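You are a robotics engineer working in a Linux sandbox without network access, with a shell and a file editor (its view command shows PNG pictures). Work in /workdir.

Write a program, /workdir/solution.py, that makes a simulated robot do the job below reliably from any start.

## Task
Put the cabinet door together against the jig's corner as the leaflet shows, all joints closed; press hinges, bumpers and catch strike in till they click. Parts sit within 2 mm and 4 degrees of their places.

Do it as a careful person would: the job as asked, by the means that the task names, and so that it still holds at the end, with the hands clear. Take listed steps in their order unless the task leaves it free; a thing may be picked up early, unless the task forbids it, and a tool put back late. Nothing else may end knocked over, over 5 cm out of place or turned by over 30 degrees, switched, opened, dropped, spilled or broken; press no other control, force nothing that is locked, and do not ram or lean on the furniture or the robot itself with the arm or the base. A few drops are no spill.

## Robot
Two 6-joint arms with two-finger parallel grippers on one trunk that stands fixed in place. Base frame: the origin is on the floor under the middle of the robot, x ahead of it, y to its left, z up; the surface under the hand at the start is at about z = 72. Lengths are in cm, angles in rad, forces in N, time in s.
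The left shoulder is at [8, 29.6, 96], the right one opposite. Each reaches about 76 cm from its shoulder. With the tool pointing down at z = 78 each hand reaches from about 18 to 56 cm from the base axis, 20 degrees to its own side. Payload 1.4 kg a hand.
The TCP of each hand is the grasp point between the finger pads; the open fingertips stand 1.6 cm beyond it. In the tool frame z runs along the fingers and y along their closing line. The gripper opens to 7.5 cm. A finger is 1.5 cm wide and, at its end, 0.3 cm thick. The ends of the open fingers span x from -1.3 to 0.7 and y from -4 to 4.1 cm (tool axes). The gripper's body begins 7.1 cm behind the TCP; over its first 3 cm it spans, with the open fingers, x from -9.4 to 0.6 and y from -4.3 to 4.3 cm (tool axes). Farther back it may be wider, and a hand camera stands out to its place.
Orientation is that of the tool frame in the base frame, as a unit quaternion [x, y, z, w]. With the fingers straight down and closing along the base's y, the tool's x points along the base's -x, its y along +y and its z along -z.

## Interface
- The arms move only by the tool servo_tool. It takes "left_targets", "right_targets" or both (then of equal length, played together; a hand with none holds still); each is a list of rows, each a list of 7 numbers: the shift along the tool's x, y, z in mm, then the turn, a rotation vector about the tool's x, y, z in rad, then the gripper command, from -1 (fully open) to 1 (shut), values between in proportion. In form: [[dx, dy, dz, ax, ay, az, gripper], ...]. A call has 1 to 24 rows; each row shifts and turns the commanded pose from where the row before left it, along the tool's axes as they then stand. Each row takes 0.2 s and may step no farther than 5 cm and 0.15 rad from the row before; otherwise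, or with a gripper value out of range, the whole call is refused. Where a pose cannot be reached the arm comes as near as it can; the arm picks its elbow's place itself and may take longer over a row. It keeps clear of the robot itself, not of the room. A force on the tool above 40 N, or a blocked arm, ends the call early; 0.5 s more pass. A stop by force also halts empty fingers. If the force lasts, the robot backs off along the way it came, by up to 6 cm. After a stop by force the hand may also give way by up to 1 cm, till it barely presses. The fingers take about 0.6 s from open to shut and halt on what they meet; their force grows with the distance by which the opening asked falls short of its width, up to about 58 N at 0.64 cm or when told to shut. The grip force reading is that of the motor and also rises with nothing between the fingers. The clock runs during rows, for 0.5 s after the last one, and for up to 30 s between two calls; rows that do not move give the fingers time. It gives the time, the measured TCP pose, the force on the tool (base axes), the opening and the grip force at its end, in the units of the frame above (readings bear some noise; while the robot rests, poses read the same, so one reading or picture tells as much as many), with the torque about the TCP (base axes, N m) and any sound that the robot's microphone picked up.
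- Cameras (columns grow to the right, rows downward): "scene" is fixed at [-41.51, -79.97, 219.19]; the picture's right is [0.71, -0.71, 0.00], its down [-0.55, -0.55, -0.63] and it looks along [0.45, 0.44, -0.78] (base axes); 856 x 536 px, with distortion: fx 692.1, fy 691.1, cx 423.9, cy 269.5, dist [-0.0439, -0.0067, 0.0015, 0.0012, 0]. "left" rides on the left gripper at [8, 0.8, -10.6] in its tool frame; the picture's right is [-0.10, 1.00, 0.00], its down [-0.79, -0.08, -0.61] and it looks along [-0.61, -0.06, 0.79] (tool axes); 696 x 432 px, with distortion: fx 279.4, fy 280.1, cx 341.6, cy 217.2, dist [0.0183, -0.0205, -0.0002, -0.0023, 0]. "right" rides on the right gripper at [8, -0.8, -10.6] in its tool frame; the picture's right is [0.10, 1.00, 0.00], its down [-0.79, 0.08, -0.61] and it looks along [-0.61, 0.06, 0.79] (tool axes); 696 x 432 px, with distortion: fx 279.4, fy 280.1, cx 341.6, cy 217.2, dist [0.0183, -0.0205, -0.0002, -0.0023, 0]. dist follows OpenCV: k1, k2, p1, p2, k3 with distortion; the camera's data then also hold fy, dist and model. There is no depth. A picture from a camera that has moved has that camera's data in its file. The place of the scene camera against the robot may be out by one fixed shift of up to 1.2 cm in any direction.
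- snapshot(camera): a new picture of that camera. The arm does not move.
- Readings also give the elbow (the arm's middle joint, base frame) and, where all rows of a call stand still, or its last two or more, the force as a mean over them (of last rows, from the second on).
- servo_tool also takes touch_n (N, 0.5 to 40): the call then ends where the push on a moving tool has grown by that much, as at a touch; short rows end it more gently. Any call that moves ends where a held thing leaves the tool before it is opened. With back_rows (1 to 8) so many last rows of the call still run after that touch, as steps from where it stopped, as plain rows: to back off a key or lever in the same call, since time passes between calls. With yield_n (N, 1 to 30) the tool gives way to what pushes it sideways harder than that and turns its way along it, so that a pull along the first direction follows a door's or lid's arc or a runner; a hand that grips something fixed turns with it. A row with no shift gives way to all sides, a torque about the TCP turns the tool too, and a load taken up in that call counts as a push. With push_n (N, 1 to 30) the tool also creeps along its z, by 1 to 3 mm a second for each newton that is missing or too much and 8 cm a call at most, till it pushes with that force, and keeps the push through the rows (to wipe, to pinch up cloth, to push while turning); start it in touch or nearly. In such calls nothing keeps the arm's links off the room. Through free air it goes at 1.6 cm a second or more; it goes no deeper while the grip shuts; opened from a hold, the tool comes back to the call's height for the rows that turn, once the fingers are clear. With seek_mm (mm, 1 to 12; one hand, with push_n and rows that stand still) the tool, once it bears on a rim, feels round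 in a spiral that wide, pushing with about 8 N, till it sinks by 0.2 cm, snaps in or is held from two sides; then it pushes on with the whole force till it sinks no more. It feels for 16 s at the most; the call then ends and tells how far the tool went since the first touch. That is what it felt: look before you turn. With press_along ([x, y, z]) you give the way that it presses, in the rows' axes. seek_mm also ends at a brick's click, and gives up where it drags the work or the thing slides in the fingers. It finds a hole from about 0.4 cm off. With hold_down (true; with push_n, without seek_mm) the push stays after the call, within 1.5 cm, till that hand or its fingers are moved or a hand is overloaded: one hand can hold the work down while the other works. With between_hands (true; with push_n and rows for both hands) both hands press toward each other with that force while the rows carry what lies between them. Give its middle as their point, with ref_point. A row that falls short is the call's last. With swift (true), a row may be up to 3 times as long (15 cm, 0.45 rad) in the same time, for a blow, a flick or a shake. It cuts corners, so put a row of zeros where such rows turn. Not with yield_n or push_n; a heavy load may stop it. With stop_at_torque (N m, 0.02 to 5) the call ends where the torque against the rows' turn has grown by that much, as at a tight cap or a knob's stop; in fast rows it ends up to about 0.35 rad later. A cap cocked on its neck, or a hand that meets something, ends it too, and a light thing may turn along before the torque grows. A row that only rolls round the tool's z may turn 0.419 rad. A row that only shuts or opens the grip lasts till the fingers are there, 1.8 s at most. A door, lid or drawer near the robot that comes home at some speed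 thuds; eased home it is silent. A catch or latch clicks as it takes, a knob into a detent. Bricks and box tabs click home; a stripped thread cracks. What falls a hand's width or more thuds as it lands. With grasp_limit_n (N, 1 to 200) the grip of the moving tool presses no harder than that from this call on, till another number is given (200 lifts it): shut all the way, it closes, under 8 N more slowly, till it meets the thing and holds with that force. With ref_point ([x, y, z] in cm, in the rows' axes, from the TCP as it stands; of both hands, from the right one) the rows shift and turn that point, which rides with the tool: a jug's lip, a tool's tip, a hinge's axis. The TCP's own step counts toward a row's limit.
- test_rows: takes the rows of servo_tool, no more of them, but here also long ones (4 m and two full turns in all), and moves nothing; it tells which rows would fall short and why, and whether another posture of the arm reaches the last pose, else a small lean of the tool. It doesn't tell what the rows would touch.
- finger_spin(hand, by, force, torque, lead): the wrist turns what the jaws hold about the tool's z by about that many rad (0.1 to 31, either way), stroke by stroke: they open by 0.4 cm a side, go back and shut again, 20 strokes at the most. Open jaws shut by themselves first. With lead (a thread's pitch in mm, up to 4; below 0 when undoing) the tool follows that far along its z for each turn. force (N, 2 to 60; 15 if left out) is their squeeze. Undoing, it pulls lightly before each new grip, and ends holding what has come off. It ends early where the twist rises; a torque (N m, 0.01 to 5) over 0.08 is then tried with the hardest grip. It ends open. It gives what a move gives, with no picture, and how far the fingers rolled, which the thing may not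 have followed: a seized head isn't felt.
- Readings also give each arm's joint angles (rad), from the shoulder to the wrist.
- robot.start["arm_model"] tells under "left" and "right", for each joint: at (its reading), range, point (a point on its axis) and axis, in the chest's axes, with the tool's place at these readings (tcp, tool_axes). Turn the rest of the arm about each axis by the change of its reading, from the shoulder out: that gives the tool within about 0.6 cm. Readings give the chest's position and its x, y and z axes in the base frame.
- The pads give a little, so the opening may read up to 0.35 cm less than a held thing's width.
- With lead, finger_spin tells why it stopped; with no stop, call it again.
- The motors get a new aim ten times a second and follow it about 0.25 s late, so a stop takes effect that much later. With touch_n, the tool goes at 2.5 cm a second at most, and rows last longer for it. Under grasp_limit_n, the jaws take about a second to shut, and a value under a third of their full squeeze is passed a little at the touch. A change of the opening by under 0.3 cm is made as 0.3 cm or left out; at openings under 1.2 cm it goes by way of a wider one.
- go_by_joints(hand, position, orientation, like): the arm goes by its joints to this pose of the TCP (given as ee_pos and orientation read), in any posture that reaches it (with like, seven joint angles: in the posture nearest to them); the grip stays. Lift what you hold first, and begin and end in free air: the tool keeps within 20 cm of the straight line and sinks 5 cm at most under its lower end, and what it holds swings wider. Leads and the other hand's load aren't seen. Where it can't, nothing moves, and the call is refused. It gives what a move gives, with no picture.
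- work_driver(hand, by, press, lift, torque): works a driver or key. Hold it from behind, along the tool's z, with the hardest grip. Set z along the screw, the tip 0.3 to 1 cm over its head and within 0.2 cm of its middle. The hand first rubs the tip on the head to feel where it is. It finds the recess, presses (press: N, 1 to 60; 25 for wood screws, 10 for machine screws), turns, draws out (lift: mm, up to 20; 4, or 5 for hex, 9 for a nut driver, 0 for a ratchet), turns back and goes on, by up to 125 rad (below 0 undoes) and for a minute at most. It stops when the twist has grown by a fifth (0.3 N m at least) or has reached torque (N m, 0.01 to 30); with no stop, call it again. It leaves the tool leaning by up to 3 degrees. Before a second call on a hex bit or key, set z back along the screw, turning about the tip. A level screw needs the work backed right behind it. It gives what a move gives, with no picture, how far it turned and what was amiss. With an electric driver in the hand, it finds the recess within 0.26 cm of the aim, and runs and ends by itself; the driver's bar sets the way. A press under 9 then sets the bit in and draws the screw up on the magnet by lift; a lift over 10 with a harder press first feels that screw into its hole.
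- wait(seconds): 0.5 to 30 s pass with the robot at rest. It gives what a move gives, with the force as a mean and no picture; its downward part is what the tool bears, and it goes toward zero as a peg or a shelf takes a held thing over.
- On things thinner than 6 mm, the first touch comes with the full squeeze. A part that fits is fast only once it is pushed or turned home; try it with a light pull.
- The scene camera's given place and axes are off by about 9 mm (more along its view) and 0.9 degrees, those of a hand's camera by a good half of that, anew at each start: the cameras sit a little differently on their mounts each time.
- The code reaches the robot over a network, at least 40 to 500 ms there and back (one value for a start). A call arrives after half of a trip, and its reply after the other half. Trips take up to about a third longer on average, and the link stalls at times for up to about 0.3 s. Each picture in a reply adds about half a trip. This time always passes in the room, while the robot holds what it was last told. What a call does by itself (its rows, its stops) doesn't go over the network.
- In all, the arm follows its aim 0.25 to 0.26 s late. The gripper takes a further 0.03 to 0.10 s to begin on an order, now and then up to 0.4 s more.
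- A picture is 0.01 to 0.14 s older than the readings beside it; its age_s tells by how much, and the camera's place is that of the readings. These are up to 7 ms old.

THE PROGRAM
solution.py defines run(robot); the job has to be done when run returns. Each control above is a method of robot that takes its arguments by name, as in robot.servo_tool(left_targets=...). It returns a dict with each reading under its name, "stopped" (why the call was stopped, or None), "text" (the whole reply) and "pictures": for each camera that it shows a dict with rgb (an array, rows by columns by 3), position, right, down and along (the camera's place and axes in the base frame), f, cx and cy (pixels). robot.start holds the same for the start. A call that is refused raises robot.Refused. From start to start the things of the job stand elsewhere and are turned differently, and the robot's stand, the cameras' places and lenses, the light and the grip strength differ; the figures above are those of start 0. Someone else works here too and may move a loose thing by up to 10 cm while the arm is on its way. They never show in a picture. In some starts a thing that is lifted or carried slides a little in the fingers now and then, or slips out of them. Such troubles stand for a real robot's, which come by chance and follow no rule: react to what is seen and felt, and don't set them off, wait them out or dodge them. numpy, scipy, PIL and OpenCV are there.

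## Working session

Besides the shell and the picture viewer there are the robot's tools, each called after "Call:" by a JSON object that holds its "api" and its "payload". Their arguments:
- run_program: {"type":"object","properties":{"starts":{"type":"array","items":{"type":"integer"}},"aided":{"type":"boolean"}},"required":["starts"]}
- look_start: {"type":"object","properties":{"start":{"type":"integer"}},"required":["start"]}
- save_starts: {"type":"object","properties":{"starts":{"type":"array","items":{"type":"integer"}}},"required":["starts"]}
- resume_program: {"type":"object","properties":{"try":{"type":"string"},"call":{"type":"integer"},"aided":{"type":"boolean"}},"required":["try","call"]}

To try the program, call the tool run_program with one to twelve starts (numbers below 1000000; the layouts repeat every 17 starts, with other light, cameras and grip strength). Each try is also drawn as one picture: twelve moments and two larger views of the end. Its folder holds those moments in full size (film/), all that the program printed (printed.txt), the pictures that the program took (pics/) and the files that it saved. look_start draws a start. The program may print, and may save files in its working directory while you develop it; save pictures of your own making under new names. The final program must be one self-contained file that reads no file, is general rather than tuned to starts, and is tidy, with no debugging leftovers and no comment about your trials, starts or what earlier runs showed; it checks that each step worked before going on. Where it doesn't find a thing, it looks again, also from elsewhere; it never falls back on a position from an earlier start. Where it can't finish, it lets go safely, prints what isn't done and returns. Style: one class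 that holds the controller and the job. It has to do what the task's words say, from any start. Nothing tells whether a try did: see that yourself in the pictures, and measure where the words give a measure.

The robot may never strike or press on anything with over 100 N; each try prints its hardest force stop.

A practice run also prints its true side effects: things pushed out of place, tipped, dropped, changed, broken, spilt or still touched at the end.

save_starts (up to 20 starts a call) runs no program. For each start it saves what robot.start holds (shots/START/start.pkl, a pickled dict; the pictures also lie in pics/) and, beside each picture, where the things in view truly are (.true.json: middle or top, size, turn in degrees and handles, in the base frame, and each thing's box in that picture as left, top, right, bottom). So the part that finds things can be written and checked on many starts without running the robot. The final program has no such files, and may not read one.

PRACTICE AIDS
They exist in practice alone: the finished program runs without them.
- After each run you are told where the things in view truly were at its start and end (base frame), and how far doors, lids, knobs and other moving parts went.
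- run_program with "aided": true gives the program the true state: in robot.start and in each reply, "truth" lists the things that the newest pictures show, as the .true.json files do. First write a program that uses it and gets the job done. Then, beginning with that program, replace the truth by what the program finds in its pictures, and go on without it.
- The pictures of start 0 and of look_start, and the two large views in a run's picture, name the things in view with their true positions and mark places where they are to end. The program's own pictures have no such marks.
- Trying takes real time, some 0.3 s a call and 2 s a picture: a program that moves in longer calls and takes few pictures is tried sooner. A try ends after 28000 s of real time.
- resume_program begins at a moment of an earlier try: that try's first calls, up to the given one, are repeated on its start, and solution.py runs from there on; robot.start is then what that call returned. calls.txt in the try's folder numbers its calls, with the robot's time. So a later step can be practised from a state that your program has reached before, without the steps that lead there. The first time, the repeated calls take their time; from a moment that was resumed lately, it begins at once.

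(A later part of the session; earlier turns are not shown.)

```bash
cd /workdir && cat dev/src/50_class* dev/src/99_run*; cat dev/devrun.py dev/ed.py dev/build.sh
```

```text
# ---------------------------------------------------------------- the job

# Where the left hand looks from at first (x, y, z, yaw, pitch, lean); the right one does the same 50 cm to the right.
SURVEY = np.array([[30, 50, 86, 15, -8, 0], [45, 50, 87, 0, 25, 0], [40, 44, 86, -50, 10, 0], [30, 36, 92, -10, -20, 25],
                   [45, 28, 90, 0, 15, 0], [42, 20, 86, 40, 35, 0], [46, 12, 88, -15, 20, -20], [32, 12, 87, -65, -10, 0],
                   [28, 22, 88, 0, -22, 0], [36, 30, 88, 65, -5, 0], [40, 38, 86, -15, 42, -15]])
SWEEP = np.array([[-15, 20, 0], [8, 20, 0], [-13, -14, 0], [8, -38, 0], [10, -54, 0], [-2, -56, 0], [-15, -54, 0]])
RAY = unit(np.array([-8, 0, 11.6]))  # in the tool's axes, the line of sight to the fingertips
SIGHT = np.array([-0.33, 0, 0.944])  # in the tool's axes, the line of sight that passes just under the fingertips
BENCH_LOW, BENCH_HIGH = np.array([-28, -67]), np.array([20, 31])


class DoorJob:
    def __init__(self, robot):
        self.robot, self.clicks = robot, 0
        self.arms = self.left, self.right = [SimpleNamespace(
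            hand=hand, state=np.r_[JOINT_ERRORS.ravel(), np.zeros(12)], mount=drawn_mount(hand), bench=None, joints=None,
            drift=np.zeros(6), lead=np.zeros(6), trim=np.zeros(6), force=np.zeros(3), point=FINGERTIP, asked=FULL_OPENING,
            held=None, grasp=None, origin=None, parked=False)
            for hand in HANDS]
        self.read(robot.start)
        for arm in self.arms:
            arm.command = arm.reading
        self.things, self.anchors, self.clutter, self.wall = [], [], None, None

    # ------------------------------------------------------------ controller

    def read(self, reply):
        """Takes in a reply. The joints' readings are coarser than the tool's, so they are worked out from that."""
        for arm in self.arms:
            hand = arm.hand
            reading = pose(reply[f"{hand}_ee_pos"], Rotation.from_quat(reply[f"{hand}_orientation"]).as_rotvec())
            by_joints = forward(hand, np.delete(reply[f"{hand}_joint angles"], 2))[-1]
            arm.reading = nudged(reading, twist_between(reading, by_joints) * np.repeat([0, 0.5], 3))
            joints = inverse(hand, arm.reading)
            if arm.joints is not None:
                arm.drift = np.clip(arm.drift + (joints - arm.joints) / 0.004, -1, 1)
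            arm.joints, arm.terms = joints, error_terms(arm, joints, arm.force)
            arm.tool = true_frames(hand, arm.state, joints, arm.terms)[-1]
            arm.opening = reply[f"{hand}_opening"]
            if arm.held:
                arm.held.pose = arm.tool @ inv(arm.grasp)
        self.reply = reply
        heard = reply.get("text", "").partition("heard:")[2].partition("\n")[0]
        self.clicks += "snap" in heard or "click" in heard
        self.note_text(reply)

    def play(self, *moves, **options):
        """Plays paths of commanded poses, given as (arm, path); true if nothing stopped them."""
        rows = {}
        for arm, path in moves:
            steps = inv(np.concatenate([[arm.command], path[:-1]])) @ path
            grip = np.full(len(path), 1 - 2 * arm.asked / FULL_OPENING)
            rows[f"{arm.hand}_targets"] = np.column_stack([10 * steps[:, :3, 3], rotvec(steps), grip]).tolist()
        for first in range(0, len(path), 24):
            self.read(self.robot.servo_tool(**{key: part[first:first + 24] for key, part in rows.items()}, **options))
            stopped = (self.reply["stopped"] or any(words in self.reply["text"] for words in ("out of reach", "commanded pose"))
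                       or any(arm.held and arm.opening < 0.5 for arm, _ in moves))
            if stopped:
                self.note("STOPPED", self.reply["stopped"])
                break
        for arm, path in moves:
            arm.command = path[-1]
            if stopped:
                self.anchor(arm)
        return not stopped

    def anchor(self, arm):
        """Makes the commanded pose known again after a call that was cut short, by setting it to where the tool is."""
        arm.command, arm.lead, arm.force = arm.reading, np.zeros(6), np.zeros(3)
        try:
            self.read(self.robot.go_by_joints(
                hand=arm.hand, position=arm.reading[:3, 3].tolist(), like=list(self.reply[f"{arm.hand}_joint angles"]),
                orientation=Rotation.from_matrix(arm.reading[:3, :3]).as_quat().tolist()))
        except self.robot.Refused as error:
            self.note("anchor refused", error)
            arm.trim = np.zeros(6)

    def commands(self, arm, path, force):
        """What to command so that the tool truly follows a path and comes to exert a force: the joints are soft."""
        joints, forces = joints_for(arm, path), np.linspace(arm.force, force, len(path))
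        joints -= (error_terms(arm, joints, forces)[:, 1:] * arm.state[6:18].reshape(2, 6)).sum(1)
        give = bearing(arm, forward(arm.hand, joints), forces) / STIFFNESS
        for step, target in zip(np.diff(joints, axis=0), joints[1:]):
            arm.lead = np.clip(arm.lead + 3 * step, -FRICTION, FRICTION)
            target += arm.lead + arm.trim
        arm.force = np.array(force, float)
        return forward(arm.hand, np.clip(joints + give, *LIMITS + [[0.01], [-0.01]])[1:])[:, -1]

    def move(self, *ways, pace=4.0, force=(0, 0, 0), **options):
        """Moves each arm through its true poses, given as (arm, pose, ...), at so many cm a row; true unless stopped."""
        paths = [[arm.tool] for arm, *_ in ways]
        for leg in range(1, len(ways[0])):
            for count in itertools.count(1 + int(length((force - ways[0][0].force) * [1, 1, 0.25]))):
                parts = [between(way[0], path[-1], way[leg], eased(count)) for way, path in zip(ways, paths)]
                steps = np.concatenate([inv(part[:-1]) @ part[1:] for part in parts])
                swings = np.concatenate([np.diff(joints_for(way[0], part)[:, :4], axis=0) for way, part in zip(ways, parts)])
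                turn = max(length(rotvec(steps)).max(), np.abs(swings).max())
                if length(steps[:, :3, 3]).max() <= pace and turn <= min(0.12, pace / 15) or count > 70:
                    break
            for path, part in zip(paths, parts):
                path.extend(part[1:])
        moves = [(way[0], self.commands(way[0], np.array(path), force)) for way, path in zip(ways, paths)]
        moves = [(arm, np.concatenate([path, path[[-1, -1]]])) for arm, path in moves]
        for arm, _ in moves:
            arm.parked = False
        return self.play(*((arm, reachable_steps(arm.command, path)) for arm, path in moves), **options)

    def settle(self, arm, goal, tolerance=0.12):
        """Corrects a free arm till its tool is at the goal; returns how far off it stays."""
        for _ in range(6):
            error = twist_between(arm.tool, goal)
            if length(error * np.repeat([1, 4], 3)) < tolerance or length(error[:3]) > 1.5:
                break
            arm.trim = np.clip(arm.trim + 0.55 * (joints_for(arm, goal) - joints_for(arm, arm.tool)), -0.04, 0.04)
            self.move((arm, goal))
        return length(arm.tool[:3, 3] - goal[:3, 3])

    def set_fingers(self, opening, *arms, **options):
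        for arm in arms:
            arm.asked = float(np.clip(opening, 0, FULL_OPENING))
        self.play(*((arm, np.array([arm.command] * 3)) for arm in arms), **options)

    def rest(self, arm):
        for _ in range(4):
            before = arm.reading
            self.read(self.robot.wait(seconds=0.5))
            if length(before[:3, 3] - arm.reading[:3, 3]) < 0.1:
                break
            self.note("restless", length(before[:3, 3] - arm.reading[:3, 3]))

    def snapshot(self, arm):
        """A view from a hand's camera, once the arm has come to rest."""
        self.rest(arm)
        picture = self.robot.snapshot(camera=arm.hand)["pictures"][arm.hand]
        lens = np.array([[picture["f"], 0, picture["cx"] - 0.5], [0, picture["fy"], picture["cy"] - 0.5], [0, 0, 1]])
        view = SimpleNamespace(hand=arm.hand, rgb=picture["rgb"], lens=lens, distortion=np.array(picture["dist"], float),
                               joints=arm.joints, terms=arm.terms, opening=arm.opening, pose=arm.tool @ arm.mount)
        view.clear = clear_of_gripper(view, arm.mount)
        if arm.bench is not None:
            view.tones = toned(view.rgb, arm.bench)
        return view

    # ------------------------------------------------------------ calibration and survey

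    def calibrate(self):
        """Finds each camera's mount, each arm's errors, and the jig, whose frame is the world from here on."""
        self.move((self.left, aimed(40, 40, 104, 0, 68)), (self.right, aimed(40, -25, 104, 0, 68)))
        fingers, views = ({hand: [] for hand in HANDS} for _ in range(2))
        for next_opening in (4, 0):
            for arm in self.arms:
                fingers[arm.hand].append(self.snapshot(arm))
            self.set_fingers(next_opening, *self.arms)
        for arm in self.arms:
            arm.state[18:24] = mount_from_fingers(arm.hand, fingers[arm.hand])[0]
            arm.mount = nudged(drawn_mount(arm.hand), arm.state[18:24])
        for stand in SURVEY:
            self.move((self.left, aimed(*stand)), (self.right, aimed(*stand - [0, 50, 0, 0, 0, 0])))
            for arm in self.arms:
                views[arm.hand].append(self.snapshot(arm))
        for arm in self.arms:
            own = arm.views = views[arm.hand]
            arm.prior, arm.information = calibration(own, arm.state[18:24], 73)
            for view, camera in zip(own, modelled_cameras(own, arm.prior)[0]):
                view.pose = camera
            side = 25 * HANDS[arm.hand]
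            arm.bench = bench_tone(own, plane([25, side - 30], [62, side + 30], 0.7, 72))
            for view in own:
                view.tones = toned(view.rgb, arm.bench)
            jig, share = find_jig(own)
            if share < 0.5:
                raise RuntimeError("the jig isn't seen")
            arm.prior[24:30] = np.r_[inv(jig)[:3, 3], rotvec(inv(jig))]
            arm.information[24:30, 24:30] = np.diag(np.repeat([1, 0.015], 3) ** -2)
            self.register(arm, [(JIG, np.eye(4), np.zeros((0, 6)))])

    def register(self, arm, things):
        state = registration(arm.views, arm.prior, arm.information, things)
        arm.state, arm.mount = state[:30], nudged(drawn_mount(arm.hand), state[18:24])
        self.read(self.reply)


def run(robot):
    DoorJob(robot).run()
import os; os.environ['OPENBLAS_NUM_THREADS']='1'
import pickle,time,sys,io,json,zlib
import numpy as np,cv2
cv2.setNumThreads(1)
import door
from door import *
np.set_printoptions(precision=2,suppress=True,linewidth=220)
KINDS={v.name:v for v in vars(door).values() if isinstance(v,SimpleNamespace) and hasattr(v,'pieces')}
T0=time.time();LIMIT=[6000]
class Rec:
    def __init__(s,robot,n=0):
        s._r=robot; s.start=robot.start; s.Refused=robot.Refused; s.n=n; s.log=[]
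    def __getattr__(s,name):
        f=getattr(s._r,name)
        def g(**kw):
            if time.time()-T0>LIMIT[0]: LIMIT[0]=1e9; raise TimeoutError
            r=f(**kw); s.n+=1; return r
        return g
class P(pickle.Pickler):
    def persistent_id(s,o):
        if isinstance(o,SimpleNamespace) and hasattr(o,'pieces') and KINDS.get(getattr(o,'name',0)) is o: return o.name
        if isinstance(o,Rec): return 'robot'
class U(pickle.Unpickler):
    def persistent_load(s,i): return None if i=='robot' else KINDS[i]
def dump(o,f):
    with open(f,'wb') as h: P(h).dump(o)
def undump(f): return U(open(f,'rb')).load()
def save(job,name):
    d=dict(job.__dict__); d['reply']={k:v for k,v in d['reply'].items() if k!='pictures'}
    if name!='cal':
        for a in job.arms: a.views=[]
    dump((job.robot.n,d),f'ck_{name}.pkl'); print('CHECKPOINT',name,'call',job.robot.n,'t',job.reply.get('time'))
def restore(path,robot,cls=DoorJob):
    n,d=undump(path); job=cls.__new__(cls); job.__dict__.update(d); job.robot=Rec(robot,n) if robot is not None else None
    for a in job.arms:
        for k,v in dict(force=np.zeros(3),point=FINGERTIP,origin=None).items(): a.__dict__.setdefault(k,v)
    job.__dict__.setdefault('clicks',0)
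    job.__dict__.setdefault('anchors',job.things[:1])
    for t in job.things: t.__dict__.setdefault('riders',[]); t.__dict__.setdefault('home',False)
    if robot is not None: job.read(robot.start)
    return job
def layout(robot):
    """which of the 17 layouts, by the folder's name"""
    i=int(os.getcwd().split('start')[-1])%17
    return i,pickle.load(open('/workdir/dev/lay.pkl','rb'))[i]
def things(j):
    for t in j.things[2:]: print('  ',t.kind.name,apply(t.pose,[t.kind.middle])[0],'z',t.pose[:3,2],'yaw %.0f'%np.degrees(np.arctan2(t.pose[1,1],t.pose[0,1])))
def door7(robot):
    j=restore('/workdir/runs/022_start7/ck_d.pkl',robot);k=restore('/workdir/runs/025_start7/ck_cal.pkl',None)
    j.wall=k.wall;j.clutter=k.clutter;j.things+=[t for t in k.things if t.kind.rims is None]
    j.all(CATCH_STILE)[0].pose=pose([-20.25,-14,.95]);j.all(HINGE_STILE)[0].pose=pose([-2.75,-14,.95])
    return j
def ck(j,name): j.read(j.robot.wait(seconds=.5)); save(j,name)
def keep(j):
    """keeps the data of all views; the pictures are in pics/"""
    snap=DoorJob.snapshot
    def s(self,arm):
        v=snap(self,arm)
        with open('views.pkl','ab') as h: P(h).dump(({k:x for k,x in vars(v).items() if k not in('rgb','tones','clear')},arm.bench,arm.mount,[(t.kind,t.pose.copy(),t.home) for t in self.things],self.reply['time']))
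        return v
    DoorJob.snapshot=s
    DoorJob.checkpoint=lambda self,name:(ck(self,name),print('  cpu %.0f rss %d'%(time.process_time(),resource.getrusage(0).ru_maxrss//1024)),things(self) if name in('cal','x') else 0)
import resource,glob,traceback
def views(run):
    """[(view,things,time)], pictures loaded on demand by load(view)"""
    out=[];h=open(f'/workdir/runs/{run}/views.pkl','rb')
    pics=sorted(glob.glob(f'/workdir/runs/{run}/pics/*.png'),key=lambda f:int(f.split('/')[-1].split('_')[0]))
    while True:
        try: d,bench,mount,ts,t=U(h).load()
        except EOFError: break
        v=SimpleNamespace(**d,bench=bench,mount=mount,time=t,things=[SimpleNamespace(kind=k,pose=f,home=o,riders=[]) for k,f,o in ts]);out.append(v)
    for v,f in zip(out[::-1],pics[::-1]): v.file=f
    return out
def load(v):
    if not hasattr(v,'rgb'):
        v.rgb=cv2.imread(v.file)[:,:,::-1].copy();v.clear=clear_of_gripper(v,v.mount)
        if v.bench is not None: v.tones=toned(v.rgb,v.bench)
    return v
def whole(robot):
    j=DoorJob(Rec(robot)); keep(j)
    try: j.run()
    except Exception:
        traceback.print_exc(file=sys.stdout); ck(j,'crash')
    print('\n'*40+'END cpu %.0f wall %.0f'%(time.process_time(),time.time()-T0),'home',''.join(t.kind.name[0] for t in j.things if t.home))
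import re
D='/workdir/dev/src/'
def sub(f,a,b,n=1):
    s=open(D+f).read(); assert a in s,(f,a); open(D+f,'w').write(s.replace(a,b) if n==0 else s.replace(a,b,n))
def fn(f,name,new):
    """replace a function or method by name"""
    s=open(D+f).read()
    m=re.search(r'^( *)(@staticmethod\n *)?def '+name+r'\(.*?(?=^\1(?:def |@|# ---|class |[A-Z_]+[ ,].*=)|^[^ \n]|\Z)',s,re.S|re.M); assert m,(f,name)
    tail=m[0][len(m[0].rstrip('\n')):]
    open(D+f,'w').write(s[:m.start()]+(new.strip('\n')+tail if new.strip() else '')+s[m.end():])
def add(f,new):
    s=open(D+f).read(); open(D+f,'w').write(s.rstrip('\n')+'\n'+new.rstrip('\n')+'\n')
cat /workdir/dev/src/*.py > /workdir/dev/door.py
```

```bash
cd /workdir && sed -n 1,340p dev/src/60_handle.py
```

```text
    def survey(self):
        """Finds all parts and whatever is in the way, and lets the boards improve the calibration."""
        views = self.left.views + self.right.views
        leaflet = best_fit(LEAFLET, pose(grid([2], [-13, -11.5, -10], [BENCH])), views, loose(0.3, 0, 0, 1), 1)[0]
        self.things, self.wall = [thing_at(JIG, np.eye(4)), thing_at(LEAFLET, leaflet)], find_wall(views)
        self.anchors = self.things[:1]
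        self.clutter = np.full(np.round((MAP_HIGH - MAP_LOW) / CELL).astype(int), BENCH, np.float32)
        for kind in (*BOARDS, BLOCK):
            frame, score = self.spot(kind, views, BENCH_LOW, BENCH_HIGH, 3)[0]
            if score > 0.4:
                self.things.append(thing_at(kind, frame))
        for arm in self.arms:
            near = [thing for thing in self.things[2:] if (thing.pose[1, 3] > 0) == (arm is self.left)]
            self.register(arm, [(JIG, np.eye(4), np.zeros((0, 6)))] + [
                (thing.kind, thing.pose, freedom_of(thing.kind)) for thing in near])
        self.clutter = clutter(views, self.things, self.wall)
        views += self.sweep()
        for kind in (*BOARDS, *HARDWARE):
            if len(self.all(kind)) < (*BOARDS, *HARDWARE).count(kind):
                self.things.append(self.find(kind, views, BENCH_LOW, BENCH_HIGH) or self.search(kind))
                self.clutter = clutter(views, self.things, self.wall)

    def others(self, *without):
        return [thing for thing in self.things if not any(thing is other for other in without)]

    def all(self, kind):
        return [thing for thing in self.things if thing.kind is kind]

    def sweep(self, distance=27):
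        """Pictures of the whole bench from above."""
        return [view for spot in SWEEP for view in self.look(spot + np.zeros(3), distance)]

    def plain(self, kind, views, *without):
        """The views without the known things that could be taken for one of this kind."""
        alike = [thing for thing in self.others(*without) if thing.kind.colour in LOOK_ALIKE[kind.colour]]
        pieces = [piece for thing in alike for piece in placed(thing.kind, thing.pose)]
        pieces += FENCES + RACK if kind.colour == WOOD else wall_pieces(self.wall) if kind.colour != RUBBER else []
        return [masked(view, pieces) for view in views]

    def spot(self, kind, views, low, high, count):
        """Poses within these bounds at which the views seem to show a new thing of this kind, with their scores, the best first."""
        plain, fits = self.plain(kind, views), []
        ground = self.heights(self.things[:2] if kind.rims is not None else [thing for thing in self.things if thing.kind.rims is not None])
        if kind is not HINGE:
            ground = np.where(self.clutter > 3.5, self.clutter, np.maximum(ground, 0.2 if kind is PLANK else BENCH))
        for guess in proposals(kind, plain, low, high, ground, count):
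            if kind.rims is None:
                guesses = likely_poses(kind, plain, guess, 2.5 if kind is HINGE else 1)
            else:
                guesses = guess @ turned(Z, [0, 180][:2 // len(kind.turns)])
            fits.append(max((judged(kind, guess, views, plain) for guess in guesses), key=lambda fit: fit[1]))
        return sorted(fits, key=lambda fit: -fit[1])

    def find(self, kind, views, low, high):
        """A new thing of this kind within these bounds, or None. What the views leave in doubt gets a closer look."""
        best, least = None, 0.55
        for frame, score in self.spot(kind, views, low, high, 4):
            self.note("find", kind.name, round(score, 2), frame[:3, 3], frame[:3, 2])
            if 0.3 < score < 0.66 and least < 0.6:
                middle = apply(frame, [kind.middle])[0]
                frame, score = self.spot(kind, self.look(middle, viewing_distance(kind), 2), middle[:2] - 3, middle[:2] + 3, 1)[0]
                self.note(" close", round(score, 2), frame[:3, 3], frame[:3, 2])
            if score > least:
                best, least = thing_at(kind, frame), score
        return best

    def search(self, kind):
        for distance in (32, 24):
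            thing = self.find(kind, self.sweep(distance), BENCH_LOW, BENCH_HIGH)
            if thing:
                return thing
        raise RuntimeError(f"no {kind.name} is seen")

    def find_again(self, thing):
        """Looks for a thing round where it was last, then all over the bench."""
        middle = apply(thing.pose, [thing.kind.middle])[0] * [1, 1, 0] + Z
        views = self.look(middle, viewing_distance(thing.kind) + 2, 2)
        others = self.things = self.others(thing)
        try:
            low, high = np.maximum(middle[:2] - 13, BENCH_LOW), np.minimum(middle[:2] + 13, BENCH_HIGH)
            thing.pose = (self.find(thing.kind, views, low, high) or self.search(thing.kind)).pose
        finally:
            self.things = [*others, thing]

    # ------------------------------------------------------------ moving about and looking

    def heights(self, things):
        heights = np.full_like(self.clutter, BENCH)
        for thing in things:
            raise_map(heights, thing)
        return heights

    def relief(self, *without):
        """The height map of the bench, as grown() gives it, without these things and those in the hands."""
        return grown(np.maximum(self.clutter, self.heights(self.others(*without, self.left.held, self.right.held))))

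    def travel(self, arm, goal):
        """Takes a hand through free air to a pose, with the other one out of its way."""
        other = self.right if arm is self.left else self.left
        if not other.parked:
            self.park(other)
        self.go(arm, goal)

    def go(self, arm, goal):
        load = apply(inv(arm.grasp), outline(arm.held.kind)) if arm.held else None
        arm.trim = arm.trim / 2
        if not self.move((arm, *route(arm, self.relief(), goal, load)[1:]), pace=2.5 if arm.held else 4):
            raise RuntimeError(f"the {arm.hand} hand was {self.reply['stopped']}")

    def look(self, point, distance, count=1):
        """Pictures of a point from about this distance, from as steeply above as can be, each from another side."""
        relief, views = self.relief(), []
        attitudes, distances = np.tile(ATTITUDES, (2, 1, 1)), np.repeat([distance, distance + 7], len(ATTITUDES))
        stands = pose(point) @ attitudes @ pose(-np.array([8, 0, -10.6]) - np.outer(distances, SIGHT))
        sights = apply(attitudes, [SIGHT])[:, 0]
        rays_back = point + 0.5 * Z - sights[:, None] * np.arange(1, 12)[:, None]
        costs = 8 * (1 + sights[:, 2]) + distances / 3 + 3 * (under(relief, rays_back)[..., 0] > rays_back[..., 2]).any(1)
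        costs = np.where(stands[:, 2, 3] > 6, costs, np.inf)
        costs = costs + [np.where(room(arm, relief, stands, arm.opening) > 0.45, strain(arm, stands), np.inf) for arm in self.arms]
        for _ in range(count):
            effort = [np.abs(joints_for(arm, stands) - arm.joints).max(1) / 2 + arm.parked for arm in self.arms]
            side, best = np.unravel_index((costs + effort).argmin(), costs.shape)
            if np.isinf(costs[side, best]):
                break
            self.travel(self.arms[side], stands[best])
            views.append(self.snapshot(self.arms[side]))
            costs += 6 * np.exp(-(length(sights - sights[best]) / 0.5) ** 2)
        return views

    def refit(self, thing, views, freedom, reach=0.6):
        """The pose near a thing's own that new pictures show it at, or None if it isn't there."""
        kind = exposed(thing, self.relief(thing))
        if kind.rims is not None:
            hardware = [piece for other in self.things if other.kind.rims is None for piece in placed(other.kind, other.pose)]
            views = [masked(view, hardware) for view in views]
        frame, score = fitted(kind, thing.pose, views, self.plain(kind, views, thing), freedom, reach)
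        self.note("  fit", thing.kind.name, round(score, 2), twist_between(thing.pose, frame), frame[:3, 3])
        return frame if score > (0.28 if kind.rims is None else 0.42) else None

    def confirm(self, thing, views, freedom=None, reach=0.6):
        """Updates a thing's pose from new pictures; true if it is there."""
        if freedom is None:
            freedom = loose(0.6, 0, 0, 4 if thing.kind.rims is not None else 10 * (abs(thing.pose[2, 2]) < 0.9 or thing.kind is HINGE))
        frame = self.refit(thing, views, freedom, reach)
        if frame is not None:
            shift_to(thing, frame)
        return frame is not None

    def correction(self, view, spot):
        """The small move that puts a view right, by what it shows round a spot of the jig and of the boards fast in it."""
        rims = []
        for thing in self.anchors:
            points, directions = np.moveaxis(exposed(thing, self.relief(thing)).rims, 1, 0)
            rims.append(np.stack([apply(thing.pose, points) - spot, directions @ thing.pose[:3, :3].T], 1))
        hiding = [piece for thing in self.others(*self.anchors) for piece in placed(thing.kind, thing.pose)]
        frame, share = fit_edges(SimpleNamespace(colour=WOOD, rims=np.concatenate(rims)), pose(spot), [masked(view, hiding)],
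                                 loose(0.2, 0.25, 0.4, 0.4), 0.5)
        self.note("  anchor %.2f" % share, twist_between(pose(spot), frame) * np.repeat([1, 57], 3))
        return pose(spot) @ inv(frame) if share > 0.35 else np.eye(4)

    def gauge(self, thing, arm):
        """Measures where a board lies in the jig, from where the hand is or else from above."""
        for reach in (0.6, 1.5):
            views = [self.snapshot(arm)] if reach < 1 else self.look(thing.pose[:3, 3], 24, 2)
            for view in views:
                view.pose = self.correction(view, thing.pose[:3, 3]) @ view.pose
            if self.confirm(thing, views, reach=reach):
                return
        raise RuntimeError(f"the {thing.kind.name} isn't where it was")

    def note(self, *words):
        print(f"[{self.reply['time']:.0f}]", *words)

    # ------------------------------------------------------------ carrying

    def stages(self, thing, relief):
        """Poses at which the thing could be put down for a new grip: on flat, free places that both hands reach."""
        radius = length(thing.kind.points[:, :2]).max()
        frames = turned(Z, np.arange(0, 360, 30))[:, None] @ thing.kind.rests
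        places = grid(np.arange(-24, 0, 2.5), np.arange(-55, 26, 2.5), [0])
        places[:, 2] = under(relief, places)[:, 0]
        flat = np.isclose(places[:, 2], BENCH, atol=0.01) | np.isclose(places[:, 2], 0, atol=0.01)
        places = places[flat & (under(relief, places)[:, 5] < places[:, 2] + 0.7)]
        poses = (pose(places)[:, None, None] @ frames).reshape(len(places), -1, 4, 4)
        ground = under(relief, apply(poses, outline(thing.kind))) - places[:, 2, None, None, None]
        fits = (ground[..., 3].max(-1) < 0.05) & (ground[..., 0].min(-1) > -0.05) & (apply(poses, thing.kind.points)[..., 0].min(-1) > -29)
        if thing.kind.rims is None:
            fits &= ~near_jig(apply(poses, thing.kind.points[::3]), 2.5)
        chosen, worth = [], fits.mean(1) - 0.01 * length(places - [-16, -18, 0])
        for _ in range(6):
            best = worth.argmax()
            chosen.append(poses[best][fits[best]])
            worth[length(places - places[best]) < max(9, radius)] = -9
        return np.concatenate(chosen)

    def plan(self, thing, goals, penalties, aside=False, skews=(0,), spacing=7.5):
        """The first step of the cheapest way to one of the goals: the hand, its grasp and opening, and where to let go.

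        A thing that is to go aside, or is taken askew by one of these angles about the vertical, is only laid down again.
        """
        kind, (grasps, costs, widths) = thing.kind, grasps_of(thing.kind, spacing)
        relief, around = self.relief(thing), self.relief()
        turns, blind = kind.turns, 6 if kind is HINGE else 14
        goals, penalties = (goals[:, None] @ turns).reshape(-1, 4, 4), np.repeat(penalties, len(turns))

        def holding(frames, relief, spare, blindness=0):
            tools = frames[:, None] @ grasps
            efforts = np.full((2, *tools.shape[:2]), np.inf)
            for (arm, effort), width in itertools.product(zip(self.arms, efforts), np.unique(widths)):
                level = (widths == width) & (np.abs(tools[..., 2, 1]) < 0.3)
                effort[level] = awkwardness(arm, relief, tools[level], min(width + spare, FULL_OPENING))
            return efforts + blindness * (kind.rims is None) * (1 + tools[..., 2, :3] @ RAY) ** 2

        def taking(skew):
            pivot = pose(apply(thing.pose, [4.4 * Z if kind is HINGE else kind.middle])[0])
            starts = pivot @ turned(Z, skew) @ inv(pivot) @ thing.pose @ turns
            spares = np.array([0.6, 1.1, 1.9]) + abs(skew) * length(kind.points).max() ** 0.5 / 42
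            extra = 30 * (starts[:, None] @ grasps)[..., 2, 1] ** 2 + abs(skew) / 8 + costs
            extra = np.where(np.isinf(holding(starts, relief, 0)) | (widths < 1.3) & (skew != 0), np.inf, extra)
            return np.stack([holding(starts, around, spare, blind) + extra for spare in spares], 1), starts, spares, skew

        takes, starts, spares, skew = min(map(taking, skews), key=lambda way: way[0].min())
        first = takes.min((1, 2))
        if np.isinf(first.min()):
            return None
        stops, remaining, holds = goals, penalties, holding(goals, relief, 0.35, 4)
        if kind.rims is None:
            holds += (12 if kind is HINGE else 24) * (1 + (goals[:, None] @ grasps)[..., 2, 2])
        if aside or skew or (first[:, None] + holds + remaining[:, None]).min() > 17:
            stages = self.stages(thing, relief)
            between_holds = holding(stages, relief, 1.1, 1)
            stops, holds = np.concatenate([goals, stages]), np.concatenate([holds, between_holds], 1)
            retakes = between_holds + blind * (kind.rims is None) * (1 + (stages[:, None] @ grasps)[..., 2, :3] @ RAY) ** 2 + costs + 8
            remaining = np.r_[penalties, np.full(len(stages), np.inf)]
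            for _ in range(3):
                remaining[len(goals):] = (retakes + (holds + remaining[:, None]).min(1)[:, None]).min((0, 2))
            remaining[:len(goals)] += np.inf if aside or skew else 0
            remaining[(skew != 0) & (np.abs(stops[:, 2, 2] - thing.pose[2, 2]) > 0.3)] = np.inf
        total = first[:, None] + holds + remaining[:, None]
        side, stop, grasp = np.unravel_index(total.argmin(), total.shape)
        spare, start = np.unravel_index(takes[side, :, :, grasp].argmin(), takes.shape[1:3])
        self.note("plan", kind.name, self.arms[side].hand[0], "%.1f = %.1f+%.1f+%.1f+%.1f" % (total.min(), first[side, grasp] - costs[grasp], costs[grasp], holds[side, stop, grasp], remaining[stop]), "GOAL" if stop < len(goals) else "stage", stops[stop][:3, 3].round(1), stops[stop][2, 2].round(1),
                  "z", (starts[start] @ grasps[grasp])[:3, 2].round(2), (stops[stop] @ grasps[grasp])[:3, 2].round(2), "cam", (starts[start] @ grasps[grasp])[2, 0].round(1), (stops[stop] @ grasps[grasp])[2, 0].round(1), "w", widths[grasp], spares[spare].round(1), "SKEW %d" % skew if skew else "")
        if np.isinf(total.min()):
            return None
        return SimpleNamespace(arm=self.arms[side], take=inv(thing.pose) @ starts[start] @ grasps[grasp], grasp=grasps[grasp],
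                               width=widths[grasp], opening=widths[grasp] + spares[spare], askew=skew != 0,
                               release=stops[stop], last=stop < len(goals), cost=total.min())

    def descend(self, arm, goal, height):
        """Brings the tool straight down to the goal, correcting it at this height; returns how far off it stays."""
        self.move((arm, pose(height * Z) @ goal), pace=1)
        self.settle(arm, pose(height * Z) @ goal)
        self.move((arm, goal), pace=0.4)
        return length(arm.tool[:3, 3] - goal[:3, 3])

    def hover(self, arm, tool, height):
        """The pose this high over another, or as high as the arm gets."""
        poses = pose(np.linspace(height, 2, 8)[:, None] * Z) @ tool
        return poses[np.argmax(slack(joints_for(arm, poses)) > 0.04)]

    def touch(self, arm, tool):
        """Lowers the tool till it bears lightly on what it should meet at this pose; returns how much higher that is."""
        self.descend(arm, pose(-0.6 * Z) @ tool, 1.3)
        if arm.tool[2, 3] < tool[2, 3] - 0.35:
            self.move((arm, pose(-1.1 * Z) @ tool), pace=0.4)
        return arm.tool[2, 3] - tool[2, 3]

    def relax(self, arm):
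        """Takes the force off the tool where it is."""
        arm.lead = np.zeros(6)
        self.move((arm, arm.tool))

    def lift(self, arm, height):
        self.move((arm, self.hover(arm, arm.tool, height)), pace=1)

    def pick(self, thing, step):
        """Takes a thing as planned; false if it lies too far from where the plan had it."""
        arm, before, kind = step.arm, thing.pose, thing.kind
        self.set_fingers(step.opening, arm)
        self.travel(arm, self.hover(arm, thing.pose @ step.take, 5))
        if not self.confirm(thing, [self.snapshot(arm)], loose(0.6, 0.3, 2, 10) if kind is HINGE else None):
            self.find_again(thing)
            return False
        if length(twist_between(before, thing.pose) * [1, 1, 0, 2.5, 2.5, 2.5]) > 0.7:
            return False
        tool, heights = thing.pose @ step.take, apply(thing.pose, kind.points)[:, 2]
        tips = tool[2, 3] + lowest(tool)
        height = min(heights.max() - tips, 1.5) + 0.4
        if kind is BUMPER and tips < heights.min() + 0.6:
            self.descend(arm, tool, height)
            thing.pose = pose(self.touch(arm, pose((heights.min() - tips) * Z) @ tool) * Z) @ thing.pose
            self.note(" ground", thing.pose[2, 3] - before[2, 3])
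            self.confirm(thing, [self.snapshot(arm)])
            tool, height = thing.pose @ step.take, 0.6
        self.descend(arm, tool, height)
        if self.settle(arm, tool, 0.15) > 0.5:
            raise RuntimeError(f"the fingers don't get round the {kind.name}")
        off = inv(tool) @ arm.tool
        self.set_fingers(0, arm)
        self.note(" closed", arm.opening, twist_between(tool, arm.tool))
        if abs(arm.opening + 0.1 - step.width) > (1 if step.askew else 0.35):
            self.set_fingers(step.opening, arm)
            raise RuntimeError(f"the fingers missed the {kind.name}")
        arm.held, arm.grasp, arm.origin = thing, step.grasp @ pose(off[:3, 3] * (X + Z), rotvec(off) * Y), thing.pose
        self.lift(arm, 4)
        self.check_grasp(arm)
        return True

    def check_grasp(self, arm):
        """Measures how the thing lies in the fingers. How far a small one is from the camera cannot be seen."""
        thing, zero = arm.held, np.zeros(3)
        size = length(thing.kind.points).max()
        pivot = 0.08 if size > 2 else 0.05 * (1 - (arm.grasp[2, :3] @ RAY) ** 2)
        freedom = np.array([[*0.3 * np.cross(Y, RAY), *zero], [*min(0.3, size / 50) * RAY, *zero], [*0.03 * Y, *zero],
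                            [*zero, *0.005 * X], [*zero, *pivot * Y], [*zero, *0.005 * Z]]) @ np.kron(np.eye(2), arm.tool[:3, :3].T)
        found = self.confirm(thing, [self.snapshot(arm)], freedom @ carried(apply(arm.tool, [Z])[0], thing.pose[:3, 3]).T)
        arm.grasp = inv(thing.pose) @ arm.tool
        self.note(" in hand", found, arm.opening, arm.grasp[:3, 3])
        if arm.opening < 0.5:
            raise RuntimeError(f"the {thing.kind.name} has slipped out")

    def release(self, arm):
        """Lets go of the held thing where it is, and lifts the hand clear."""
        self.relax(arm)
        thing, arm.held = arm.held, None
        self.set_fingers(arm.opening + 0.7, arm)
        self.lift(arm, np.clip(top_of(thing) - arm.tool[2, 3] + 3, 4, 6))

    def put(self, arm, place):
        thing = arm.held
        self.travel(arm, self.hover(arm, place @ arm.grasp, 3))
        self.check_grasp(arm)
        higher = self.touch(arm, place @ arm.grasp)
        self.note(" put", round(higher, 2), twist_between(place, thing.pose))
        self.release(arm)
        thing.pose = nudged(place, twist_between(place, thing.pose) * [1, 1, 0, 0, 0, 1])

    def fetch(self, thing, goals, penalties, aside=False):
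```

```bash
cd /workdir && sed -n 341,680p dev/src/60_handle.py
```

```text
        """Takes a thing in a grasp that gets it to one of the goals, putting it down on the way as needed."""
        for _ in range(8):
            step = self.plan(thing, goals, penalties, aside)
            if step is None and thing.kind.rims is not None:
                self.loosen(thing)
                continue
            step = step or self.plan(thing, goals, penalties, aside, np.arange(-60, 61, 10), 3)
            if step is None:
                break
            if self.pick(thing, step):
                if step.last or aside:
                    return step
                self.put(step.arm, step.release)
                if step.askew:
                    self.find_again(thing)
        raise RuntimeError(f"no hand gets the {thing.kind.name} to its place")

    def loosen(self, thing):
        """Draws a board that no hand can take to the nearest place where one can."""
        kind, relief = thing.kind, self.relief(thing)
        grasps, costs, widths = grasps_of(kind, 7.5)
        shifts = np.multiply.outer([1.5, 3, 5, 7.5, 10], apply(turned(Z, np.arange(0, 360, 22.5)), [X])).reshape(-1, 3)
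        edge = apply(thing.pose, outline(kind))
        swept = edge + np.multiply.outer(np.linspace(0.4, 1, 6), shifts)[:, :, None]
        ground = under(relief, edge)[:, 0].max()
        shifts = shifts[(under(relief, swept)[..., 1].max((0, 2)) < ground + 0.05) & (swept[-1, :, :, 0].min(1) > -30)]
        tools = (pose(shifts)[:, None] @ thing.pose @ kind.turns)[:, :, None] @ grasps
        efforts = np.min([awkwardness(arm, relief, tools, widths[0] + 1.1) + costs for arm in self.arms], (0, 2, 3), initial=np.inf)
        if np.isinf(efforts).all():
            raise RuntimeError(f"no hand gets at the {kind.name}")
        self.drag(thing, shifts[(efforts + 0.6 * length(shifts)).argmin()])
        self.find_again(thing)

    # ------------------------------------------------------------ hardware

    def insert(self, step, stile, seat):
        """Feels the held part into its hole, a point in the stile's frame, by drawing it across toward the jig's corner."""
        arm, thing = step.arm, step.arm.held
        self.travel(arm, self.hover(arm, step.release @ arm.grasp, 3))
        self.check_grasp(arm)
        tip, upright = thing.kind.points[:, 2].min() * Z, pose(turn=rotvec(inv(stile.pose) @ step.release))
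        closing = unit((step.release @ arm.grasp)[:3, 1] * (X + Y))
        way, side, _ = turned(Z, np.clip((np.degrees(np.arctan2(closing[0], -closing[1])) + 45) % 180 - 45, 15, 75))[:3, :3].T
        frame, aim = stile.pose, np.zeros(3)

        def tool_at(shift, turn=(0, 0, 0)):
            return pose(shift + aim) @ frame @ pose(seat, turn) @ upright @ pose(-tip) @ arm.grasp

        def offset():
            return apply(thing.pose, [tip])[0] - apply(frame, [seat])[0]

        self.touch(arm, tool_at(-0.9 * way))
        for attempt, aside in enumerate((0, 0, 0.12, -0.12, 0, 0.22, -0.22, 0.06, -0.06, 0.33, -0.33)):
            view = self.snapshot(arm)
            seen = self.refit(stile, [view], loose(0.4, 0.4, 0.5, 1))
            frame = frame if seen is None else seen
            if attempt == 0:
                thing.pose = pose(-offset()[2] * Z) @ thing.pose
                self.confirm(thing, [view], np.array([[*0.3 * np.cross(closing, Z), 0, 0, 0]]), 0.4)
                arm.grasp = inv(thing.pose) @ arm.tool
            level, start = offset()[2], aside * side - 0.35 * way
            self.note(" at", offset() @ np.array([way, side, Z]).T, "way", way, "turn", np.degrees(rotvec(thing.pose @ inv(frame @ upright))))
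            self.relax(arm)
            self.move((arm, pose(0.6 * Z) @ arm.tool, tool_at(start + 0.5 * (side + way) + 1.2 * Z), tool_at(start + 0.5 * Z),
                       tool_at(start - 0.15 * Z)), pace=0.4)
            self.note(" touched", aside, offset() @ np.array([way, side, Z]).T)
            self.move((arm, tool_at(start - 0.3 * Z)), force=0.7 * way - 2 * Z)
            for drag in (1.3, 2, 3):
                self.move((arm, tool_at(start + drag * 0.45 * way - 0.45 * Z)), pace=0.1, force=drag * way - 2 * Z)
                self.note(" swept", offset() @ np.array([way, side, Z]).T)
                if offset()[2] < level - 0.12 or offset() @ way > 0.25:
                    break
            for wiggle in np.radians([0 * Z, 5 * Z, -5 * Z, 3 * side, -3 * side, 3 * way, -3 * way]):
                if level + 0.42 * tip[2] < offset()[2] < level - 0.12:
                    self.move((arm, tool_at(offset() - aim - 0.5 * Z, wiggle)), pace=0.4, force=0.7 * way - 2.5 * Z)
                    self.note(" wiggled", offset() @ np.array([way, side, Z]).T)
            if offset()[2] < level + 0.42 * tip[2]:
                shift_to(stile, pose(np.minimum(offset(), 0) * (X + Y)) @ stile.pose)
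                return
            aim -= 0.5 * (offset() @ side - aside) * side
        raise RuntimeError(f"the {thing.kind.name} doesn't go into its hole")

    def bear_down(self, arm, tool):
        """Presses straight down at a pose, harder and harder till there is a click; true if there was one."""
        before = self.clicks
        for force in (6, 12, 17, 22, 26, 30, 34):
            free = self.move((arm, tool), force=-force * Z)
            self.note(" press", force, twist_between(tool, arm.tool)[:3], self.reply[f"{arm.hand}_ft_force"])
            if self.clicks > before or not free:
                break
        return self.clicks > before

    def fingertips_on(self, thing, *spots):
        """The hand that can best bear down on each of these spots of a thing, and its pose with the fingertips at the origin."""
        tips = apply(ATTITUDES, finger_points(0, FINGER[:1], np.linspace(0, 1, 5)).reshape(-1, 3))
        weights = np.exp(-4 * (tips[..., 2:] - tips[..., 2:].min(1, keepdims=True)))
        pads = (tips * weights).sum(1) / weights.sum(1) * (X + Y) + np.outer(lowest(ATTITUDES), Z)
        bases, relief = pose(-pads) @ ATTITUDES, self.relief(thing)
        tools = pose(spots)[:, None] @ bases
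        levers = length(apply(bases, [WRIST + LINKS[4]])[:, 0, :2])
        costs = [(awkwardness(arm, relief, tools, 0) + 9 * (room(arm, relief - 9, pose([-1, 0, -5]) @ tools, 0) < 0.3)).max(0)
                 + levers + 10 * ATTITUDES[:, 2, 1] ** 2 + 3 * arm.parked + np.abs(joints_for(arm, tools[0]) - arm.joints).max(1)
                 for arm in self.arms]
        side, best = np.unravel_index(np.argmin(costs), np.shape(costs))
        self.note(" fingertips", side, ATTITUDES[best][:3, 2], np.min(costs))
        if np.isinf(np.min(costs)):
            raise RuntimeError(f"no hand can bear down on the {thing.kind.name}")
        return self.arms[side], bases[best]

    def press(self, thing, stile):
        """Presses a piece of hardware home with the shut fingertips; true if it clicked."""
        top = [[0.6 * (thing.kind is HINGE), 0, thing.kind.points[:, 2].max() - 0.2]]
        arm, base = self.fingertips_on(thing, *apply(thing.pose, top))
        self.travel(arm, self.hover(arm, pose(apply(thing.pose, top)[0]) @ base, 3))
        self.set_fingers(3, arm)
        views = [self.snapshot(arm)]
        self.confirm(stile, views, loose(0.6, 0.4, 0, 2), 0.8)
        if not self.confirm(thing, views, loose(0.1, 0, 0, 0)):
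            raise RuntimeError(f"the {thing.kind.name} isn't in its hole")
        self.set_fingers(0, arm)
        tool = pose(apply(thing.pose, top)[0]) @ base
        self.descend(arm, tool, 1)
        clicked = self.bear_down(arm, tool)
        self.relax(arm)
        self.lift(arm, 4)
        return clicked

    def drag(self, thing, shift):
        """Draws a board over the bench with the fingertips pressed on its middle."""
        top = apply(thing.pose, [thing.kind.half[2] * Z + 0.8 * X * (thing.kind is CATCH_STILE)])[0]
        arm, base = self.fingertips_on(thing, top, top + shift)
        self.set_fingers(0, arm)
        self.travel(arm, self.hover(arm, pose(top) @ base, 3))
        self.touch(arm, pose(top) @ base)
        start, way = arm.tool, unit(shift)
        self.move((arm, pose(-0.4 * Z) @ start), force=-6 * Z)
        for pull in (2, 3.5, 5):
            self.move((arm, pose(shift - 0.4 * Z) @ start), pace=0.5, force=pull * way - 6 * Z)
            self.note(" dragged", shift, twist_between(start, arm.tool))
            if (arm.tool - start)[:3, 3] @ way > length(shift) - 0.3:
                break
        self.move((arm, pose(-0.2 * Z) @ arm.tool), force=-4 * Z)
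        self.relax(arm)
        shift_to(thing, pose((arm.tool - start)[:3, 3] * (X + Y)) @ thing.pose)
        self.lift(arm, 4)

    # ------------------------------------------------------------ pushing

    def behind(self, thing, way, travel):
        """Brings the shut fingertips down behind a board; returns the hand and the pose at which they would meet it."""
        kind, relief, around = thing.kind, self.relief(thing), self.relief()
        along, side = np.round(way @ thing.pose[:3, :3]), np.cross(Z, way)
        piece = min(kind.pieces, key=lambda piece: (piece @ along).min())
        face = apply(thing.pose, [along * (piece @ along).min()])[0]
        floor = max(under(around, face - 0.7 * way)[0], 0) + 0.3
        tips = apply(ATTITUDES, gripper_points(0)[0][:176]) + np.outer(floor - lowest(ATTITUDES), Z)[:, None]
        ahead = np.where(tips[..., 2] < apply(thing.pose, piece)[:, 2].max() + 0.1, tips @ way, -9)
        lead, touching = ahead.max(1), ahead > ahead.max(1, keepdims=True) - 0.05
        middle = (tips @ side * touching).sum(1) / touching.sum(1)
        width = np.where(touching, tips @ side - middle[:, None], 0).max(1)
        overhang = lead - ahead.max(1, where=tips[..., 2] < floor + 0.4, initial=-9)
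        asides = np.array([[0.3], [0.8]])
        tools = pose(face * (X + Y) - np.outer(lead, way) - np.outer(middle, side) + np.outer(floor - lowest(ATTITUDES), Z)
                     - asides[..., None] * (X + Y - np.abs(way))) @ ATTITUDES
        starts, ends = pose(-0.7 * way) @ tools, pose((travel - 0.8) * way) @ tools
        costs = np.array([awkwardness(arm, around, starts, 0) + awkwardness(arm, relief, ends, 0, 1) + 2 * arm.parked
                          + np.abs(joints_for(arm, starts) - arm.joints).max(-1) / 2 for arm in self.arms])
        costs += 4 * (1 + ATTITUDES[:, 2, 2]) + 20 * overhang - width + asides
        hand, *best = np.unravel_index(costs.argmin(), costs.shape)
        if np.isinf(costs.min()):
            raise RuntimeError(f"no hand can push the {kind.name}")
        arm, tool = self.arms[hand], tools[tuple(best)]
        self.note(" push", kind.name, way, arm.hand, "cost", costs.min().round(1), "tool", tool[:3, 2], tool[:3, 0], "aside", best[0], "travel %.2f" % travel)
        self.set_fingers(0, arm)
        self.travel(arm, self.hover(arm, pose(-0.7 * way) @ tool, 3))
        self.descend(arm, pose(-0.7 * way) @ tool, 0.6)
        return arm, tool

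    def push(self, thing, goal, way, force):
        """Pushes a board along x or y to its goal: till it stands against this force, or with no force by sight."""
        start, travel = thing.pose, (goal - thing.pose)[:3, 3] @ way
        if not force and travel < -0.2:
            return
        arm, tool = self.behind(thing, way, travel)
        end = pose(travel * way) @ tool

        def short():
            return (end - arm.tool)[:3] @ np.r_[FINGERTIP, 1] @ way

        if force:
            self.move((arm, end), pace=0.5, force=way)
            self.move((arm, end), force=force * way)
            self.note(" pushed", twist_between(end, arm.tool))
        else:
            aim = pose(-0.45 * way) @ end
            self.move((arm, aim), pace=0.4)
            thing.pose = pose(max(travel - short(), 0) * way) @ start
            view, tip = self.snapshot(arm), apply(arm.tool, [FINGERTIP])[0]
            end = pose((0.05 + (tip - apply(self.correction(view, tip), [tip])[0]) @ way) * way) @ end
            while 0.04 < short() and (aim - end)[:3, 3] @ way < 1.5:
                aim = pose(np.clip(0.7 * short(), 0.06, 0.4) * way) @ aim
                self.move((arm, aim), pace=0.4)
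                self.note("  short %.2f" % short(), twist_between(aim, arm.tool)[:3])
        shift_to(thing, pose(max(travel - max(short(), 0), 0) * way + way[0] * (goal - start)[2, 3] * Z) @ start)
        self.move((arm, pose(-0.5 * way) @ arm.tool), pace=1)
        self.lift(arm, 4)
        self.gauge(thing, arm)

    # ------------------------------------------------------------ the steps of the job

    def let_go(self):
        """Frees the hands and lifts them; a held thing is laid down where it was taken from."""
        for arm in self.arms:
            if arm.held and arm.opening > 0.5:
                self.relax(arm)
                self.lift(arm, 4)
                self.put(arm, arm.origin)
            elif arm.tool[2, 3] < 8:
                arm.held = None
                self.relax(arm)
                self.lift(arm, 4)
            arm.held = None

    def attempt(self, step, thing, *details):
        """Does a step with a thing. If it fails, the hands let go, the thing is looked for, and the step begins anew."""
        for left in (3, 2, 1, 0):
            try:
                return step(thing, *details)
            except RuntimeError as error:
                self.note("FAILED", error)
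                if not left:
                    raise
                self.let_go()
                self.find_again(thing)

    def choose(self, kind, goals):
        """Of the loose things of a kind, the one that lies on top and is the easiest to take to a goal."""
        def effort(thing):
            step = self.plan(thing, goals, np.zeros(len(goals)))
            return (step.cost if step else 99) - 30 * top_of(thing) * (kind is PLANK)

        things = [thing for thing in self.all(kind) if not thing.home]
        return min(things, key=effort) if len(things) > 1 else things[0]

    def put_aside(self, thing):
        """Takes a piece of hardware off the jig."""
        _, stile, seat = next(row for row in SEATS if row[0] is thing.kind)
        goal = next(row[1] for row in DOOR if row[0] is stile) @ pose([seat])
        step = self.fetch(thing, goal, np.zeros(1), aside=True)
        self.put(step.arm, step.release)

    def fit_board(self, thing, goal, offsets, pushes):
        """Lays a board into the jig and pushes it home."""
        off = min(length(twist_between(goal, frame) * np.repeat([1, 15], 3)) for frame in thing.pose @ thing.kind.turns)
        if off > length(offsets[0]) + 0.5:
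            step = self.fetch(thing, pose(offsets) @ goal, np.arange(len(offsets)))
            self.put(step.arm, step.release)
            self.gauge(thing, step.arm)
        thing.pose = min(thing.pose @ thing.kind.turns, key=lambda frame: length(rotvec(frame @ inv(goal))))
        for _ in range(2):
            for way, force in pushes:
                self.push(thing, goal, way, force)
            self.note("SEATED", thing.kind.name, twist_between(goal, thing.pose) * np.repeat([1, 57], 3))
            if (np.abs(twist_between(goal, thing.pose)) < [0.33, 0.33, 0.3, 0.1, 0.1, 0.04]).all():
                thing.pose, thing.home = goal, True
                return
        raise RuntimeError(f"the {thing.kind.name} doesn't go home")

    def mount(self, thing, stile, seat):
        """Puts a piece of hardware into its hole and presses it home."""
        before = self.clicks
        step = self.fetch(thing, pose([[0, 0, 0 if thing.kind is HINGE else 0.4]]) @ stile.pose @ pose(seat), np.zeros(1))
        self.insert(step, stile, seat)
        if thing.kind is HINGE and self.clicks == before:
            self.bear_down(step.arm, pose(-0.2 * Z) @ step.arm.tool)
        self.release(step.arm)
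        thing.pose = stile.pose @ pose(seat)
        stile.riders.append(thing)
        if self.clicks == before:
            self.press(thing, stile)
        thing.home = self.clicks > before

    def clear_jig(self):
        for thing in self.things[2:]:
            if thing.kind in HARDWARE and near_jig(apply(thing.pose, thing.kind.points), 0):
                self.attempt(self.put_aside, thing)

    def build(self):
        for kind, goal, offsets, pushes in DOOR[sum(thing.home for thing in self.things):]:
            thing = self.choose(kind, pose(offsets) @ goal)
            self.attempt(self.fit_board, thing, goal, offsets, pushes)
            if len(self.anchors) < 3:
                self.anchors.append(thing)
            self.checkpoint(f"b{sum(thing.home for thing in self.things)}")

    def fit_hardware(self):
        for kind, stile, seat in SEATS[sum(len(thing.riders) for thing in self.things):]:
            stile = self.all(stile)[0]
            self.attempt(self.mount, self.choose(kind, stile.pose @ pose([seat])), stile, np.array(seat))
            self.checkpoint(f"h{sum(len(thing.riders) for thing in self.things)}")

    def checkpoint(self, name):
        pass

    def close_up(self):
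        """Pushes the stiles home again, as the hardware may have drawn them out."""
        for (kind, goal, _, _), way in ((DOOR[0], Y), (DOOR[-1], Y), (DOOR[-1], X)):
            self.push(self.all(kind)[0], goal, way, 5)

    def park(self, arm):
        side = HANDS[arm.hand]
        self.go(arm, base_of(arm) @ aimed(26, 50 * side, 92, 35 * side))
        arm.parked = True

    def run(self):
        try:
            self.calibrate()
            self.survey()
            self.checkpoint("cal")
            self.clear_jig()
            self.checkpoint("clear")
            self.build()
            self.fit_hardware()
            self.close_up()
        except RuntimeError as error:
            print(f"Not done: {error}.")
            self.checkpoint("x")
            self.let_go()
        for arm in self.arms:
            self.park(arm)
```

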